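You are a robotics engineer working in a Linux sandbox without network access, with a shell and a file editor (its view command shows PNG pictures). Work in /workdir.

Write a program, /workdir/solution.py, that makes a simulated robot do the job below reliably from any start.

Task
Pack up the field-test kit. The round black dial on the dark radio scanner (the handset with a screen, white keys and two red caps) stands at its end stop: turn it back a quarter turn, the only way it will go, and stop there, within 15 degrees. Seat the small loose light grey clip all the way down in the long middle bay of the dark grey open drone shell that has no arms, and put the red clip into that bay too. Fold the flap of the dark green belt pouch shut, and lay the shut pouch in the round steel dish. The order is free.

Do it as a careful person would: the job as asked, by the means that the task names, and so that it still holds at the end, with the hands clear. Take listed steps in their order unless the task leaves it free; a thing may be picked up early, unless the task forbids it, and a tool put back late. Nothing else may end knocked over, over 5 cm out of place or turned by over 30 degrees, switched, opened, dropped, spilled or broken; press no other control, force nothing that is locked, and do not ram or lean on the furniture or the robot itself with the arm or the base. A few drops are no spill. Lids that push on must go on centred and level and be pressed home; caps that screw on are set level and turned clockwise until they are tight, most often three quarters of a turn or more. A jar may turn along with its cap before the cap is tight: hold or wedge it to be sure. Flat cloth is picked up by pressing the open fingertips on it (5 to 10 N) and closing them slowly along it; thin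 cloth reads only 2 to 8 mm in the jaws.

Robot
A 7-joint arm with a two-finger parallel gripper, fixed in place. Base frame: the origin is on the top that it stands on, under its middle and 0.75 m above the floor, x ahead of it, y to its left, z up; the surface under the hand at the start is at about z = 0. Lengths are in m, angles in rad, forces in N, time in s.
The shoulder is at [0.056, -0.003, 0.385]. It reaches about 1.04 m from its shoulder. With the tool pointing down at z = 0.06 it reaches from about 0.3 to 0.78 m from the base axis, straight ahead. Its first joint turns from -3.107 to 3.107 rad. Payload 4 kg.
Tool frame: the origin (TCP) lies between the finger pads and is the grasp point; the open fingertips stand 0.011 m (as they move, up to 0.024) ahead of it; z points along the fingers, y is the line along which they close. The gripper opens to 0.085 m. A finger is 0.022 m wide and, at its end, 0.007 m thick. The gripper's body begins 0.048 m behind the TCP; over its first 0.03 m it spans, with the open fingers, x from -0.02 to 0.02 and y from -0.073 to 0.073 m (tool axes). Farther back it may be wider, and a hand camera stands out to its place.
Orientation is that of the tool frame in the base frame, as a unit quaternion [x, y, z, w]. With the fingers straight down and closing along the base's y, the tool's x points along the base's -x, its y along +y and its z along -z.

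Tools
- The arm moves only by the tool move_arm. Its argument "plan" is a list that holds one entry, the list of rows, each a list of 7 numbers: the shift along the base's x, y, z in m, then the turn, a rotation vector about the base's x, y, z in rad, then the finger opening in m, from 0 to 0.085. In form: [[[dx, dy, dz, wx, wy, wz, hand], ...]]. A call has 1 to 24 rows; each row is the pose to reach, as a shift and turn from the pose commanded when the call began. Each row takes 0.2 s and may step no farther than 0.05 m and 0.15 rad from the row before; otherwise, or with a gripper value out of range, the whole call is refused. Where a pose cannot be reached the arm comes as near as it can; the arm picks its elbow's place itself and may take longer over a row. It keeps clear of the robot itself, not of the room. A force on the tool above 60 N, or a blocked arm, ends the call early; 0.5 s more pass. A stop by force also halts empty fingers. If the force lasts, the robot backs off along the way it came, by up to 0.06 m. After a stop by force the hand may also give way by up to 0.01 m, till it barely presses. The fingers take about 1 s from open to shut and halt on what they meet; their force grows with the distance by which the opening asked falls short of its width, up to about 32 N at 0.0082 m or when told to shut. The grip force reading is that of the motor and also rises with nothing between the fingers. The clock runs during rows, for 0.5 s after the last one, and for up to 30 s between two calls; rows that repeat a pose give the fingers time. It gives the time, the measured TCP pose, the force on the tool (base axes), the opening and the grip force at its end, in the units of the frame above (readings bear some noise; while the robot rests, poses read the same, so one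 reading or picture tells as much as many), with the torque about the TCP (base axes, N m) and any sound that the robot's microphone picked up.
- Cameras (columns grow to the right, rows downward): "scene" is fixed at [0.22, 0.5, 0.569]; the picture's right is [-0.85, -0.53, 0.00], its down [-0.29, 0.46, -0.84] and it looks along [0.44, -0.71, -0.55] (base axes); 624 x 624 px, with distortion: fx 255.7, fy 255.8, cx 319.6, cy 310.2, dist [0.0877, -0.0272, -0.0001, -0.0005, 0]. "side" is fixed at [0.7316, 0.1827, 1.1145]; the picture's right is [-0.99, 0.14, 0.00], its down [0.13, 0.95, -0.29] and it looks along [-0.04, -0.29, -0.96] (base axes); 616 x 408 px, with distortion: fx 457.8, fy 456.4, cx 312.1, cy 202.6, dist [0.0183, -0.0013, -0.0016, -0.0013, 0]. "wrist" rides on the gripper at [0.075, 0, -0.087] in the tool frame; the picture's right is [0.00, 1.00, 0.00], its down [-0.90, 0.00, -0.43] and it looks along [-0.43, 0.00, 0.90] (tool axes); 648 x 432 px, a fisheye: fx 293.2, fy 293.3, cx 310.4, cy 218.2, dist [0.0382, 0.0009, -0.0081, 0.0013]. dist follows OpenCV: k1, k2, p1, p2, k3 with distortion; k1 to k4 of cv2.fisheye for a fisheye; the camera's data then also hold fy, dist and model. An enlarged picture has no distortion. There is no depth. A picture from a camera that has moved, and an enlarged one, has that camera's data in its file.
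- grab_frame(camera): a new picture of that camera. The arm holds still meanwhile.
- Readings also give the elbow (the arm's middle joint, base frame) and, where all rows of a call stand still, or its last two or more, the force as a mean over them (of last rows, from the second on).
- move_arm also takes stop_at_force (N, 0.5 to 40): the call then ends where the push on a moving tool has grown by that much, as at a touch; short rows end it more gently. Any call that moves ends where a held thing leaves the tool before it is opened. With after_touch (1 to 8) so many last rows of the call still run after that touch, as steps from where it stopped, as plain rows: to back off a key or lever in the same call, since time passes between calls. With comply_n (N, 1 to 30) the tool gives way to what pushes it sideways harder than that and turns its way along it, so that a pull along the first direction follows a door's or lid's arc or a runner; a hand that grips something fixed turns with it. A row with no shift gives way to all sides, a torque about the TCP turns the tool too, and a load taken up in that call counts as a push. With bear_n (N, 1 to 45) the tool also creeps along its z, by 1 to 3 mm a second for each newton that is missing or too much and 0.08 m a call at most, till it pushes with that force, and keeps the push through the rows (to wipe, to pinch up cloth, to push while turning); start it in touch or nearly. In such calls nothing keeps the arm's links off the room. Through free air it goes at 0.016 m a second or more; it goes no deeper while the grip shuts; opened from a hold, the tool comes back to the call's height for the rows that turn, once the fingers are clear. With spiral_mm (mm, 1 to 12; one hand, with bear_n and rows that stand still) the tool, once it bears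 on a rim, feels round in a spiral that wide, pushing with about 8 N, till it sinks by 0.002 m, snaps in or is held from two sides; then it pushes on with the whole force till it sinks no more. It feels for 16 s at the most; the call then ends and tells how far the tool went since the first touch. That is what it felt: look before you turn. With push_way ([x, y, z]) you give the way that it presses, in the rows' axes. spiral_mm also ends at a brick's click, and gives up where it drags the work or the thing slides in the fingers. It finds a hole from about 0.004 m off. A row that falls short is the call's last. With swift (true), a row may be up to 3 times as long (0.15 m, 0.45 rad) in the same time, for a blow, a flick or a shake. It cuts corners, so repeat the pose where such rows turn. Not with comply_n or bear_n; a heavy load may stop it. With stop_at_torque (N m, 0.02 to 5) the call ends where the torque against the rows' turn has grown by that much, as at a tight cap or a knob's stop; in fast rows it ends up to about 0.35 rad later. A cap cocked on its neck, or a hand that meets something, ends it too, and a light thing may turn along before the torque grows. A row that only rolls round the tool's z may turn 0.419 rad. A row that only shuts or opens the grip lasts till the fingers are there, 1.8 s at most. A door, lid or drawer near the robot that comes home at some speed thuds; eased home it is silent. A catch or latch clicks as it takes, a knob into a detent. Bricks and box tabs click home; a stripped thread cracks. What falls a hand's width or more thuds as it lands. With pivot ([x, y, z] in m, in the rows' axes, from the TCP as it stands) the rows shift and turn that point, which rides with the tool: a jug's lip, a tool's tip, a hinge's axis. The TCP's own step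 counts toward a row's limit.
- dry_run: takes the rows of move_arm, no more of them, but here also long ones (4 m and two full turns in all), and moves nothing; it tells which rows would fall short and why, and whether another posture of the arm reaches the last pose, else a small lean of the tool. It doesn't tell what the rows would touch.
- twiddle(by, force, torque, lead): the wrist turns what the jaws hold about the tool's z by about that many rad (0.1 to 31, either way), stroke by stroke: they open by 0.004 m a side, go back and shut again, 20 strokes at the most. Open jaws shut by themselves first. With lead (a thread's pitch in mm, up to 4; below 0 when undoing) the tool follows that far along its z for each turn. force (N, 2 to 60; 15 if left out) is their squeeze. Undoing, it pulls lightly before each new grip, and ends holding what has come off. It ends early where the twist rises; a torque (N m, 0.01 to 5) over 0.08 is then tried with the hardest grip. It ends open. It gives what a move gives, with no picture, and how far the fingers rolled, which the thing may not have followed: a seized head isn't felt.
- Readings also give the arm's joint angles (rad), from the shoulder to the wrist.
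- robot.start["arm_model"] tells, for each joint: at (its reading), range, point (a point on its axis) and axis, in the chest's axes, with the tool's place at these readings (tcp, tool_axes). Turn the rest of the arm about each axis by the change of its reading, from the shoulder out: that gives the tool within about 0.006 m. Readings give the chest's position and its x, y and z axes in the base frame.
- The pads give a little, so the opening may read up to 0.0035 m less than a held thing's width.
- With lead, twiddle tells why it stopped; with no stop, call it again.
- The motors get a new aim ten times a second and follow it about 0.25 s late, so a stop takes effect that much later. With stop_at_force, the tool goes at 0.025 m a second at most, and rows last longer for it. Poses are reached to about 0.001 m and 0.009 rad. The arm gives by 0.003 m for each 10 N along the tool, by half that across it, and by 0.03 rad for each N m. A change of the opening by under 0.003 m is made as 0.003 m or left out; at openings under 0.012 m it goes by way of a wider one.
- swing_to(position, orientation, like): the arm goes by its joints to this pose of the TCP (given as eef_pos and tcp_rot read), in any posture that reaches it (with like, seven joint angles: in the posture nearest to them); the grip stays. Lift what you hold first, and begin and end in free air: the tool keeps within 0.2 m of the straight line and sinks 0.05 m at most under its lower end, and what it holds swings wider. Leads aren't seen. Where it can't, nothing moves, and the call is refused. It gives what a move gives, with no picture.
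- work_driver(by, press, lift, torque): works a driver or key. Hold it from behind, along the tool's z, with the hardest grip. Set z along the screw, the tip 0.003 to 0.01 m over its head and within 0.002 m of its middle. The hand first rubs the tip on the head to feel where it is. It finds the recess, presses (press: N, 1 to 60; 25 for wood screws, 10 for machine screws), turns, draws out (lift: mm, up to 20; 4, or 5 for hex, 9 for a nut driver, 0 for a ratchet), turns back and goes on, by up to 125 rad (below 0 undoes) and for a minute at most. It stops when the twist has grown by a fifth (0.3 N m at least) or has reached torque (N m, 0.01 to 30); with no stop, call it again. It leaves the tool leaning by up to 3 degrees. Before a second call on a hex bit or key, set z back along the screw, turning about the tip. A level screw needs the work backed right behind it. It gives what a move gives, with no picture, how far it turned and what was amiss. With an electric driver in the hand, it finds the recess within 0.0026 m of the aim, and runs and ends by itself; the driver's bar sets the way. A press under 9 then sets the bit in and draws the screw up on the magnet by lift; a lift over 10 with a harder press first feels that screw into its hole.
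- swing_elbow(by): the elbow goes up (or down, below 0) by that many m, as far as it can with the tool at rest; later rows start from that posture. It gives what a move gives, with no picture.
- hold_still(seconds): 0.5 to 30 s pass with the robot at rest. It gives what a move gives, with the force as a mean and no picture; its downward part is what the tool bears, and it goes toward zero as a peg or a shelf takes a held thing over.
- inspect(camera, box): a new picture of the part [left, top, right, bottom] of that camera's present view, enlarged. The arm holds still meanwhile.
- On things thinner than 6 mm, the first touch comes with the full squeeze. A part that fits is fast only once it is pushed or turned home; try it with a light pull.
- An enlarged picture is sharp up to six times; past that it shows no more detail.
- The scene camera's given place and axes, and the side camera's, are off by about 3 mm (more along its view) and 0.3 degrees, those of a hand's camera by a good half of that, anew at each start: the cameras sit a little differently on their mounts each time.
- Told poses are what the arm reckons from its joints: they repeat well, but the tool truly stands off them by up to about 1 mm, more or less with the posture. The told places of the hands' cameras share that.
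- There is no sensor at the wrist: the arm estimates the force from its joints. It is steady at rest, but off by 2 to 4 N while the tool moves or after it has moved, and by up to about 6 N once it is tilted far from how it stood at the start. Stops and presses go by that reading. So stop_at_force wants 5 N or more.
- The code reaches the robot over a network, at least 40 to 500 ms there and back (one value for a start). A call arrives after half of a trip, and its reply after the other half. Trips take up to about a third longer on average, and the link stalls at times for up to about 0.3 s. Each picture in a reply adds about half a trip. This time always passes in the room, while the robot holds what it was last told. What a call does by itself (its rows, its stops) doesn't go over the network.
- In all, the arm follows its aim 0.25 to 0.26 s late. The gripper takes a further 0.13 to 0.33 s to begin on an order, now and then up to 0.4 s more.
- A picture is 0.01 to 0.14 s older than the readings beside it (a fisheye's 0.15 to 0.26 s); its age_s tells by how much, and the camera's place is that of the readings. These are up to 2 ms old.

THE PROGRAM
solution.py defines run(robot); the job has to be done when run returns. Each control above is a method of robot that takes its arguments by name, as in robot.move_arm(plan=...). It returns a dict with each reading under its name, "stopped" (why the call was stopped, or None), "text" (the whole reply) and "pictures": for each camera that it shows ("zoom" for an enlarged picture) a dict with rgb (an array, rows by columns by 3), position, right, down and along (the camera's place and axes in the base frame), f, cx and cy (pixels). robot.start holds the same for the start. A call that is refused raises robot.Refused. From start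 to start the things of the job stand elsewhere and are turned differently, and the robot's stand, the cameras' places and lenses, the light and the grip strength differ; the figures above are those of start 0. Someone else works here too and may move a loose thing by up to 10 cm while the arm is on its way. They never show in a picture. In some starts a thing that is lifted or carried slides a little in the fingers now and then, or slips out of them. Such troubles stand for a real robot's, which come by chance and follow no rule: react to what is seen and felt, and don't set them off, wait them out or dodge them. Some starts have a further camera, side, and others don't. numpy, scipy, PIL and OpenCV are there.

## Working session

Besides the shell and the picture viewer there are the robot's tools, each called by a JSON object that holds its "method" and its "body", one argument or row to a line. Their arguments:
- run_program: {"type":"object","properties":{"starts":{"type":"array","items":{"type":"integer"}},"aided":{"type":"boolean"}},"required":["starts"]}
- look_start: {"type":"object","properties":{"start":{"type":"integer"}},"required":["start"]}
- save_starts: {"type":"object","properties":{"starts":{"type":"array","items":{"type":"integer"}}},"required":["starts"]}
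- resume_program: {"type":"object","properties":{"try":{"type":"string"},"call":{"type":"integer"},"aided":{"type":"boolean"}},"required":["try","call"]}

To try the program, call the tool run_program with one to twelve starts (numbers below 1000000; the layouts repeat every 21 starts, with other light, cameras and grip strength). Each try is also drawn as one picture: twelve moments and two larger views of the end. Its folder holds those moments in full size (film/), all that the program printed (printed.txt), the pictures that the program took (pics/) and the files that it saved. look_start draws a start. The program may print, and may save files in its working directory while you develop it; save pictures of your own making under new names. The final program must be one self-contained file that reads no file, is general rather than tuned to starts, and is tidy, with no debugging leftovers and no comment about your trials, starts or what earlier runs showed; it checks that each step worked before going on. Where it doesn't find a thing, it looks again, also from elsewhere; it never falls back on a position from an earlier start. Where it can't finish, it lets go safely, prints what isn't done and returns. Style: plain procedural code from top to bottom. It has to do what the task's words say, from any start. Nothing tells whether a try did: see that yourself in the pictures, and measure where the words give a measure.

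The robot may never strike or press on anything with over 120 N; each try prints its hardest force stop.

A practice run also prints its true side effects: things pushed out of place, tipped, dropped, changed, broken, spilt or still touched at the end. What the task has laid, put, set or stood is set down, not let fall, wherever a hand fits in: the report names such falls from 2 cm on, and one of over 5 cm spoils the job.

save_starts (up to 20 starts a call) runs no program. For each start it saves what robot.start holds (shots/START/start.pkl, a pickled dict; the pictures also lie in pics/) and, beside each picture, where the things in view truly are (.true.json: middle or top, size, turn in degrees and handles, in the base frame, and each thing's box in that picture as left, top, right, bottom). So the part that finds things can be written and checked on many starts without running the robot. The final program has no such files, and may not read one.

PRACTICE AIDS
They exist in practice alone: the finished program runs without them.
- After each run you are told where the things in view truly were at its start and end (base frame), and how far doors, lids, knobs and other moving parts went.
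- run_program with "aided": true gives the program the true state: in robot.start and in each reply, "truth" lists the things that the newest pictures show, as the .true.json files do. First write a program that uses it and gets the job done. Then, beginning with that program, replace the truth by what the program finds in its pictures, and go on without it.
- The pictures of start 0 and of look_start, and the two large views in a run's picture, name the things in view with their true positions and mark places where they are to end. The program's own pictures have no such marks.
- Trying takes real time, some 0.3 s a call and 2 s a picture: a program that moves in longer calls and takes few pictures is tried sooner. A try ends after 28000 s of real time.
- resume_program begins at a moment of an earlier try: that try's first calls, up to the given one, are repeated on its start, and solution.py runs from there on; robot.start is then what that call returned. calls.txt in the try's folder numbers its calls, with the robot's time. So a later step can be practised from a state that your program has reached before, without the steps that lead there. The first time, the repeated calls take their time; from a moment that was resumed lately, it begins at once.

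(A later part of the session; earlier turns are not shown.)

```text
truly, parts that move: scanner tuning dial turns from 0 (shut) to 180 (open) degrees: 180 at the start, 92.1 to 180 on the way, 92.1 at the end; pouch flap turns from 93 (shut) to 0 (open) degrees: -0 at the start, -0 to 93 on the way, 93 at the end; computer power button slides from 0 (shut) to 2 (open) mm: -0 at the start, -0 to -0 on the way, -0 at the end; earbud case lid turns from 0 (shut) to 110 (open) degrees: -0 at the start, -0 to -0 on the way, -0 at the end; f four key slides from 0 (shut) to 1 (open) mm: -0 at the start, -0 to -0 on the way, -0 at the end; left control key slides from 0 (shut) to 1 (open) mm: -0 at the start, -0 to -0 on the way, -0 at the end; left shift key slides from 0 (shut) to 1 (open) mm: -0 at the start, -0 to -0 on the way, -0 at the end; caps lock key slides from 0 (shut) to 1 (open) mm: -0 at the start, -0 to -0 on the way, -0 at the end
All done.

start 1019: the program ran to its end; ended at 378 s after 239 calls; force stops 0; side effects: none; picture: runs/029_start1019/film.png
truly, at the start (base frame, m): scanner tuning dial middle [0.797, -0.234, 0.034], turned to 180.0 degrees (shut 0.0, open 180.0); grey printed clip middle [0.447, 0.119, 0.01], turned -161.0 degrees; spare shell bay top [0.597, -0.063, 0.002], turned -131.0 degrees; red printed clip middle [0.455, -0.006, 0.011], turned -53.0 degrees; pouch flap middle [0.447, -0.173, 0.019], turned to -0.0 degrees (shut 93.0, open 0.0); nylon belt pouch middle [0.459, -0.097, 0.016], turned -99.0 degrees; steel parts dish middle [0.925, 0.032, 0.021], turned -24.0 degrees; plastic spatula middle [0.622, 0.072, 0.011], turned 1.0 degrees; printed socket block middle [0.615, -0.048, 0.017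], turned 180.0 degrees; small screwdriver middle [0.626, -0.015, 0.005], turned 167.0 degrees; spare drone shell middle [0.59, -0.071, 0.016], turned 180.0 degrees; vented cover middle [0.271, -0.019, 0.046], turned 180.0 degrees; drone frame middle [0.287, -0.015, 0.03], turned 180.0 degrees; printer spares bag middle [0.719, -0.1, 0.012], turned -64.0 degrees
truly, at the end (base frame, m): scanner tuning dial middle [0.796, -0.235, 0.034], turned to 90.1 degrees (shut 0.0, open 180.0); grey printed clip middle [0.576, -0.087, 0.012], turned 10.0 degrees; spare shell bay top [0.597, -0.063, 0.002], turned -131.0 degrees; red printed clip middle [0.593, -0.068, 0.013], turned -155.0 degrees; pouch flap middle [0.958, 0.032, 0.041], turned to 93.0 degrees (shut 93.0, open 0.0); nylon belt pouch middle [0.926, 0.031, 0.03], turned 2.0 degrees; steel parts dish middle [0.925, 0.032, 0.021], turned -24.0 degrees; scanner sweep button middle [0.775, -0.209, 0.029], slid to -0.0 (shut 0.0, open 0.001); radio scanner middle [0.756, -0.238, 0.013], turned -136.0 degrees; felt marker middle [0.713, -0.197, 0.006], turned -33.0 degrees; dust cap middle [0.793, -0.187, 0.017], turned -136.0 degrees; dust cap middle [0.806, -0.2, 0.017], turned -136.0 degrees; aerial plug middle [0.715, -0.307, 0.01], turned -136.0 degrees; washer bag middle [0.68, -0.278, 0.001], turned 180.0 degrees; handwritten note middle [0.648, -0.217, 0.001], its own corners [[0.744, -0.155, 0.001], [0.647, -0.103, 0.0], [0.553, -0.28, 0.002], [0.65, -0.331, 0.001]], 100% lying open; printer spares bag middle [0.719, -0.1, 0.012], turned -64.0 degrees
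truly, parts that move: scanner tuning dial turns from 0 (shut) to 180 (open) degrees: 180 at the start, 90.1 to 180 on the way, 90.1 at the end; pouch flap turns from 93 (shut) to 0 (open) degrees: -0 at the start, -0 to 93 on the way, 93 at the end; left control key slides from 0 (shut) to 1 (open) mm: -0 at the start, -0 to -0 on the way, -0 at the end; function key slides from 0 (shut) to 1 (open) mm: -0 at the start, -0 to -0 on the way, -0 at the end; left shift key slides from 0 (shut) to 1 (open) mm: -0 at the start, -0 to -0 on the way, -0 at the end; pipe key slides from 0 (shut) to 1 (open) mm: -0 at the start, -0 to -0 on the way, -0 at the end; left alt key slides from 0 (shut) to 1 (open) mm: -0 at the start, -0 to -0 on the way, -0 at the end; caps lock key slides from 0 (shut) to 1 (open) mm: -0 at the start, -0 to -0 on the way, -0 at the end
All done.

start 1020: the program ran to its end; ended at 338 s after 238 calls; force stops 0; side effects: none; picture: runs/029_start1020/film.png
truly, at the start (base frame, m): scanner tuning dial middle [0.847, -0.235, 0.034], turned to 180.0 degrees (shut 0.0, open 180.0); grey printed clip middle [0.539, 0.025, 0.01], turned -86.0 degrees; spare shell bay top [0.647, -0.063, 0.002], turned -131.0 degrees; red printed clip middle [0.544, 0.1, 0.011], turned -39.0 degrees; pouch flap middle [0.522, -0.218, 0.019], turned to -0.0 degrees (shut 93.0, open 0.0); nylon belt pouch middle [0.585, -0.176, 0.016], turned -146.0 degrees; steel parts dish middle [1.006, 0.06, 0.021], turned 71.0 degrees; spare drone shell middle [0.64, -0.072, 0.016], turned 180.0 degrees; printed socket block middle [0.665, -0.048, 0.017], turned 180.0 degrees; jumper wire bag middle [0.653, -0.167, 0.001], turned 180.0 degrees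; left control key middle [0.437, -0.21, 0.005], slid to -0.0 (shut 0.0, open 0.001); left shift key middle [0.44, -0.228, 0.006], slid to -0.0 (shut 0.0, open 0.001); shim bag middle [0.615, -0.244, 0.001], turned 180.0 degrees; lid middle [0.493, -0.379, 0.099], turned 155.0 degrees; function key middle [0.412, -0.211, 0.005], slid to -0.0 (shut 0.0, open 0.001); caps lock key middle [0.436, -0.246, 0.007], slid to -0.0 (shut 0.0, open 0.001)
truly, at the end (base frame, m): scanner tuning dial middle [0.847, -0.233, 0.034], turned to 91.0 degrees (shut 0.0, open 180.0); grey printed clip middle [0.627, -0.086, 0.012], turned 6.0 degrees; spare shell bay top [0.647, -0.063, 0.002], turned -131.0 degrees; red printed clip middle [0.643, -0.067, 0.013], turned -164.0 degrees; pouch flap middle [0.975, 0.058, 0.041], turned to 93.0 degrees (shut 93.0, open 0.0); nylon belt pouch middle [1.007, 0.06, 0.03], turned -177.0 degrees; steel parts dish middle [1.006, 0.06, 0.021], turned 71.0 degrees; scanner sweep button middle [0.825, -0.208, 0.029], slid to -0.0 (shut 0.0, open 0.001); radio scanner middle [0.807, -0.238, 0.013], turned -135.0 degrees; felt marker middle [0.763, -0.197, 0.006], turned -28.0 degrees; dust cap middle [0.842, -0.185, 0.017], turned -135.0 degrees; dust cap middle [0.855, -0.198, 0.017], turned -135.0 degrees; aerial plug middle [0.768, -0.308, 0.01], turned -135.0 degrees; washer bag middle [0.73, -0.279, 0.001], turned 180.0 degrees; handwritten note middle [0.698, -0.217, 0.001], its own corners [[0.794, -0.155, 0.001], [0.697, -0.103, 0.0], [0.603, -0.28, 0.002], [0.7, -0.331, 0.001]], 100% lying open; printer spares bag middle [0.769, -0.101, 0.012], turned -64.0 degrees
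truly, parts that move: scanner tuning dial turns from 0 (shut) to 180 (open) degrees: 180 at the start, 91 to 180 on the way, 91 at the end; pouch flap turns from 93 (shut) to 0 (open) degrees: -0 at the start, -0 to 93 on the way, 93 at the end; left control key slides from 0 (shut) to 1 (open) mm: -0 at the start, -0 to -0 on the way, -0 at the end; left shift key slides from 0 (shut) to 1 (open) mm: -0 at the start, -0 to -0 on the way, -0 at the end; function key slides from 0 (shut) to 1 (open) mm: -0 at the start, -0 to -0 on the way, -0 at the end; caps lock key slides from 0 (shut) to 1 (open) mm: -0 at the start, -0 to -0 on the way, -0 at the end; tab key slides from 0 (shut) to 1 (open) mm: -0 at the start, -0 to -0 on the way, -0 at the end; backtick key slides from 0 (shut) to 1 (open) mm: -0 at the start, -0 to -0 on the way, -0 at the end
All done.

start 1021: the program ran to its end; ended at 403 s after 269 calls; force stops 0; side effects: none; picture: runs/029_start1021/film.png
truly, at the start (base frame, m): scanner tuning dial middle [0.433, -0.764, 0.034], turned to 180.0 degrees (shut 0.0, open 180.0); grey printed clip middle [0.365, -0.396, 0.01], turned 46.0 degrees; spare shell bay top [0.413, -0.502, 0.002], turned -176.0 degrees; red printed clip middle [0.322, -0.42, 0.011], turned 56.0 degrees; pouch flap middle [0.229, -0.602, 0.019], turned to 0.1 degrees (shut 93.0, open 0.0); nylon belt pouch middle [0.231, -0.525, 0.016], turned -91.0 degrees; steel parts dish middle [0.709, -0.696, 0.021], turned -165.0 degrees; desktop computer middle [-0.166, -0.502, 0.341], turned 137.0 degrees; lid middle [0.081, -0.616, 0.099], turned 110.0 degrees; pocket notebook middle [0.042, -0.606, 0.072], turned 137.0 degrees; computer power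 button middle [-0.186, -0.429, 0.147], slid to -0.0 (shut 0.0, open 0.002); monitor riser middle [-0.152, -0.488, 0.069], turned 137.0 degrees; flux bottle middle [0.081, -0.616, 0.052], turned 110.0 degrees; earbud case lid middle [-0.137, -0.435, 0.066], turned to -0.0 degrees (shut 0.0, open 110.0); f three key middle [0.051, -0.483, 0.01], slid to -0.0 (shut 0.0, open 0.001); f four key middle [0.037, -0.47, 0.01], slid to -0.0 (shut 0.0, open 0.001)
truly, at the end (base frame, m): scanner tuning dial middle [0.434, -0.764, 0.034], turned to 91.2 degrees (shut 0.0, open 180.0); grey printed clip middle [0.381, -0.503, 0.012], turned -31.0 degrees; spare shell bay top [0.413, -0.502, 0.002], turned -176.0 degrees; red printed clip middle [0.407, -0.499, 0.013], turned 161.0 degrees; pouch flap middle [0.731, -0.72, 0.041], turned to 93.0 degrees (shut 93.0, open 0.0); nylon belt pouch middle [0.709, -0.697, 0.03], turned -47.0 degrees; steel parts dish middle [0.709, -0.696, 0.021], turned -165.0 degrees; scanner sweep button middle [0.437, -0.731, 0.029], slid to -0.0 (shut 0.0, open 0.001); scanner level up button middle [0.447, -0.723, 0.029], slid to -0.0 (shut 0.0, open 0.001); radio scanner middle [0.403, -0.739, 0.013], turned 180.0 degrees; felt marker middle [0.4, -0.679, 0.006], turned -75.0 degrees; dust cap middle [0.465, -0.727, 0.017], turned 180.0 degrees; dust cap middle [0.465, -0.745, 0.017], turned 180.0 degrees; aerial plug middle [0.326, -0.76, 0.01], turned 180.0 degrees; washer bag middle [0.319, -0.713, 0.001], turned 135.0 degrees; handwritten note middle [0.34, -0.647, 0.001], its own corners [[0.452, -0.671, 0.001], [0.42, -0.566, 0.0], [0.229, -0.624, 0.002], [0.261, -0.729, 0.001]], 100% lying open
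truly, parts that move: scanner tuning dial turns from 0 (shut) to 180 (open) degrees: 180 at the start, 91 to 180 on the way, 91.2 at the end; pouch flap turns from 93 (shut) to 0 (open) degrees: 0.1 at the start, 0.1 to 93 on the way, 93 at the end; computer power button slides from 0 (shut) to 2 (open) mm: -0 at the start, -0 to -0 on the way, -0 at the end; earbud case lid turns from 0 (shut) to 110 (open) degrees: -0 at the start, -0 to -0 on the way, -0 at the end; f three key slides from 0 (shut) to 1 (open) mm: -0 at the start, -0 to -0 on the way, -0 at the end; f four key slides from 0 (shut) to 1 (open) mm: -0 at the start, -0 to -0 on the way, -0 at the end; left control key slides from 0 (shut) to 1 (open) mm: -0 at the start, -0 to -0 on the way, -0 at the end; left shift key slides from 0 (shut) to 1 (open) mm: -0 at the start, -0 to -0 on the way, -0 at the end
All done.

start 1022: the program ran to its end; ended at 403 s after 239 calls; force stops 0; side effects: none; picture: runs/029_start1022/film.png
truly, at the start (base frame, m): scanner tuning dial middle [0.847, -0.234, 0.034], turned to 180.0 degrees (shut 0.0, open 180.0); grey printed clip middle [0.494, -0.145, 0.01], turned 134.0 degrees; spare shell bay top [0.647, -0.063, 0.002], turned -131.0 degrees; red printed clip middle [0.547, -0.072, 0.011], turned 2.0 degrees; pouch flap middle [0.522, -0.218, 0.019], turned to -0.0 degrees (shut 93.0, open 0.0); nylon belt pouch middle [0.586, -0.176, 0.016], turned -146.0 degrees; steel parts dish middle [0.998, 0.037, 0.021], turned -66.0 degrees; lid middle [0.493, -0.378, 0.099], turned 155.0 degrees; desktop computer middle [0.238, -0.473, 0.341], turned -178.0 degrees; pocket notebook middle [0.459, -0.399, 0.072], turned -178.0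 degrees; flux bottle middle [0.493, -0.378, 0.052], turned 155.0 degrees; computer power button middle [0.171, -0.435, 0.147], slid to -0.0 (shut 0.0, open 0.002); monitor riser middle [0.237, -0.453, 0.069], turned -178.0 degrees; earbud case lid middle [0.21, -0.405, 0.066], turned to -0.0 degrees (shut 0.0, open 110.0); f three key middle [0.377, -0.306, 0.01], slid to -0.0 (shut 0.0, open 0.001); f two key middle [0.396, -0.305, 0.01], slid to -0.0 (shut 0.0, open 0.001)
truly, at the end (base frame, m): scanner tuning dial middle [0.847, -0.235, 0.034], turned to 92.2 degrees (shut 0.0, open 180.0); grey printed clip middle [0.625, -0.088, 0.012], turned 0.0 degrees; spare shell bay top [0.647, -0.063, 0.002], turned -131.0 degrees; red printed clip middle [0.643, -0.069, 0.013], turned -178.0 degrees; pouch flap middle [0.969, 0.035, 0.041], turned to 93.0 degrees (shut 93.0, open 0.0); nylon belt pouch middle [1.001, 0.036, 0.03], turned -178.0 degrees; steel parts dish middle [0.998, 0.037, 0.021], turned -66.0 degrees; scanner sweep button middle [0.825, -0.209, 0.029], slid to -0.0 (shut 0.0, open 0.001); scanner level up button middle [0.827, -0.196, 0.029], slid to -0.0 (shut 0.0, open 0.001); radio scanner middle [0.807, -0.239, 0.013], turned -136.0 degrees; felt marker middle [0.763, -0.197, 0.006], turned -31.0 degrees; dust cap middle [0.843, -0.187, 0.017], turned -136.0 degrees; dust cap middle [0.855, -0.2, 0.017], turned -136.0 degrees; aerial plug middle [0.767, -0.308, 0.01], turned -136.0 degrees; washer bag middle [0.73, -0.278, 0.001], turned 180.0 degrees; handwritten note middle [0.698, -0.217, 0.001], its own corners [[0.794, -0.155, 0.001], [0.697, -0.103, 0.0], [0.603, -0.28, 0.002], [0.7, -0.331, 0.001]], 100% lying open
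truly, parts that move: scanner tuning dial turns from 0 (shut) to 180 (open) degrees: 180 at the start, 92.2 to 180 on the way, 92.2 at the end; pouch flap turns from 93 (shut) to 0 (open) degrees: -0 at the start, -0 to 93 on the way, 93 at the end; computer power button slides from 0 (shut) to 2 (open) mm: -0 at the start, -0 to -0 on the way, -0 at the end; earbud case lid turns from 0 (shut) to 110 (open) degrees: -0 at the start, -0 to -0 on the way, -0 at the end; f three key slides from 0 (shut) to 1 (open) mm: -0 at the start, -0 to -0 on the way, -0 at the end; f two key slides from 0 (shut) to 1 (open) mm: -0 at the start, -0 to -0 on the way, -0 at the end; left control key slides from 0 (shut) to 1 (open) mm: -0 at the start, -0 to -0 on the way, -0 at the end; left shift key slides from 0 (shut) to 1 (open) mm: -0 at the start, -0 to -0 on the way, -0 at the end
All done.

start 1023: the program ran to its end; ended at 378 s after 238 calls; force stops 0; side effects: none; picture: runs/029_start1023/film.png
truly, at the start (base frame, m): scanner tuning dial middle [0.797, -0.235, 0.034], turned to 180.0 degrees (shut 0.0, open 180.0); grey printed clip middle [0.467, -0.029, 0.01], turned 136.0 degrees; spare shell bay top [0.597, -0.063, 0.002], turned -131.0 degrees; red printed clip middle [0.468, -0.118, 0.011], turned -90.0 degrees; pouch flap middle [0.597, -0.185, 0.02], turned to 0.1 degrees (shut 93.0, open 0.0); nylon belt pouch middle [0.52, -0.182, 0.017], turned -2.0 degrees; steel parts dish middle [0.918, -0.047, 0.021], turned 73.0 degrees; desktop computer middle [0.187, -0.473, 0.341], turned -178.0 degrees; computer power button middle [0.121, -0.435, 0.147], slid to -0.0 (shut 0.0, open 0.002); monitor riser middle [0.187, -0.453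, 0.069], turned -178.0 degrees; earbud case lid middle [0.16, -0.405, 0.066], turned to -0.0 degrees (shut 0.0, open 110.0); earbud case middle [0.138, -0.406, 0.066], turned -178.0 degrees; pocket notebook middle [0.409, -0.399, 0.072], turned -178.0 degrees; lid middle [0.443, -0.379, 0.099], turned 155.0 degrees; f seven key middle [0.246, -0.309, 0.01], slid to -0.0 (shut 0.0, open 0.001); f eight key middle [0.228, -0.31, 0.01], slid to -0.0 (shut 0.0, open 0.001)
truly, at the end (base frame, m): scanner tuning dial middle [0.797, -0.233, 0.034], turned to 90.9 degrees (shut 0.0, open 180.0); grey printed clip middle [0.575, -0.087, 0.012], turned 6.0 degrees; spare shell bay top [0.597, -0.063, 0.002], turned -131.0 degrees; red printed clip middle [0.592, -0.068, 0.013], turned -178.0 degrees; pouch flap middle [0.951, -0.049, 0.041], turned to 93.0 degrees (shut 93.0, open 0.0); nylon belt pouch middle [0.919, -0.047, 0.03], turned -3.0 degrees; steel parts dish middle [0.918, -0.047, 0.021], turned 73.0 degrees; scanner sweep button middle [0.775, -0.207, 0.029], slid to -0.0 (shut 0.0, open 0.001); scanner level up button middle [0.776, -0.195, 0.029], slid to -0.0 (shut 0.0, open 0.001); radio scanner middle [0.757, -0.238, 0.013], turned -135.0 degrees; felt marker middle [0.713, -0.197, 0.006], turned -34.0 degrees; dust cap middle [0.793, -0.185, 0.017], turned -135.0 degrees; dust cap middle [0.805, -0.198, 0.017], turned -135.0 degrees; aerial plug middle [0.718, -0.308, 0.01], turned -135.0 degrees; washer bag middle [0.68, -0.279, 0.001], turned 180.0 degrees; handwritten note middle [0.648, -0.217, 0.001], its own corners [[0.744, -0.155, 0.001], [0.647, -0.103, 0.0], [0.553, -0.279, 0.002], [0.649, -0.331, 0.001]], 100% lying open
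truly, parts that move: scanner tuning dial turns from 0 (shut) to 180 (open) degrees: 180 at the start, 90.8 to 180 on the way, 90.9 at the end; pouch flap turns from 93 (shut) to 0 (open) degrees: 0.1 at the start, 0.1 to 93 on the way, 93 at the end; computer power button slides from 0 (shut) to 2 (open) mm: -0 at the start, -0 to -0 on the way, -0 at the end; earbud case lid turns from 0 (shut) to 110 (open) degrees: -0 at the start, -0 to -0 on the way, -0 at the end; f seven key slides from 0 (shut) to 1 (open) mm: -0 at the start, -0 to -0 on the way, -0 at the end; f eight key slides from 0 (shut) to 1 (open) mm: -0 at the start, -0 to -0 on the way, -0 at the end; left control key slides from 0 (shut) to 1 (open) mm: -0 at the start, -0 to -0 on the way, -0 at the end; left shift key slides from 0 (shut) to 1 (open) mm: -0 at the start, -0 to -0 on the way, -0 at the end
All done.
```

```bash
cd /workdir && python3 - <<'E'
import glob,cv2,numpy as np
tiles=[]
for r in sorted(glob.glob('runs/029_*')):
    fs=sorted(glob.glob(r+'/pics/*_zoom.png'))
    a=cv2.resize(cv2.imread(fs[-5]),(210,210),interpolation=cv2.INTER_AREA)
    b=cv2.resize(cv2.imread(fs[-9]),(210,210),interpolation=cv2.INTER_AREA)
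    t=np.hstack([a,b]); cv2.putText(t,r[-4:],(3,16),0,0.55,(0,255,255),2); tiles.append(t)
cv2.imwrite('/tmp/ends.png',np.vstack([np.hstack(tiles[i:i+3]) for i in range(0,12,3)]))
E
for r in runs/028_* runs/029_*; do echo -n "$(md5sum < $r/solution.py | cut -c1-8) "; done; echo; md5sum solution.py; grep -n "open(\|import \|truth\|start 0\|trial" solution.py; python3 -m pyflakes solution.py 2>&1 | head
```

```text
1fa421ac 1fa421ac 1fa421ac 1fa421ac 1fa421ac 1fa421ac 1fa421ac 1fa421ac 1fa421ac 1fa421ac 1fa421ac 1fa421ac 1fa421ac 1fa421ac 1fa421ac 1fa421ac 1fa421ac 1fa421ac 1fa421ac 1fa421ac 1fa421ac 1fa421ac 1fa421ac 1fa421ac 
1fa421ace09a9a822800e3f86b24454a  solution.py
6:from types import SimpleNamespace
8:import cv2
9:import numpy as np
10:from scipy.spatial.transform import Rotation
python3.13: No module named pyflakes
```

View /tmp/ends.png

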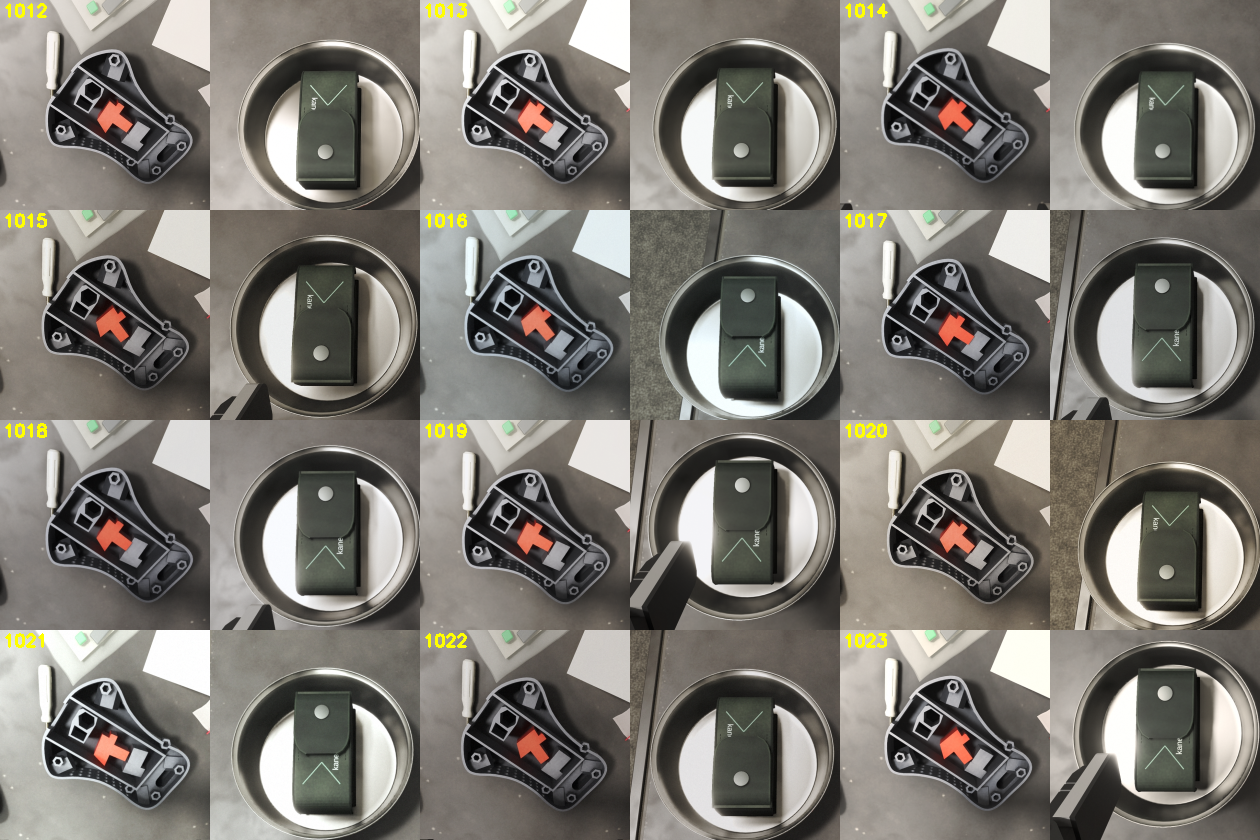

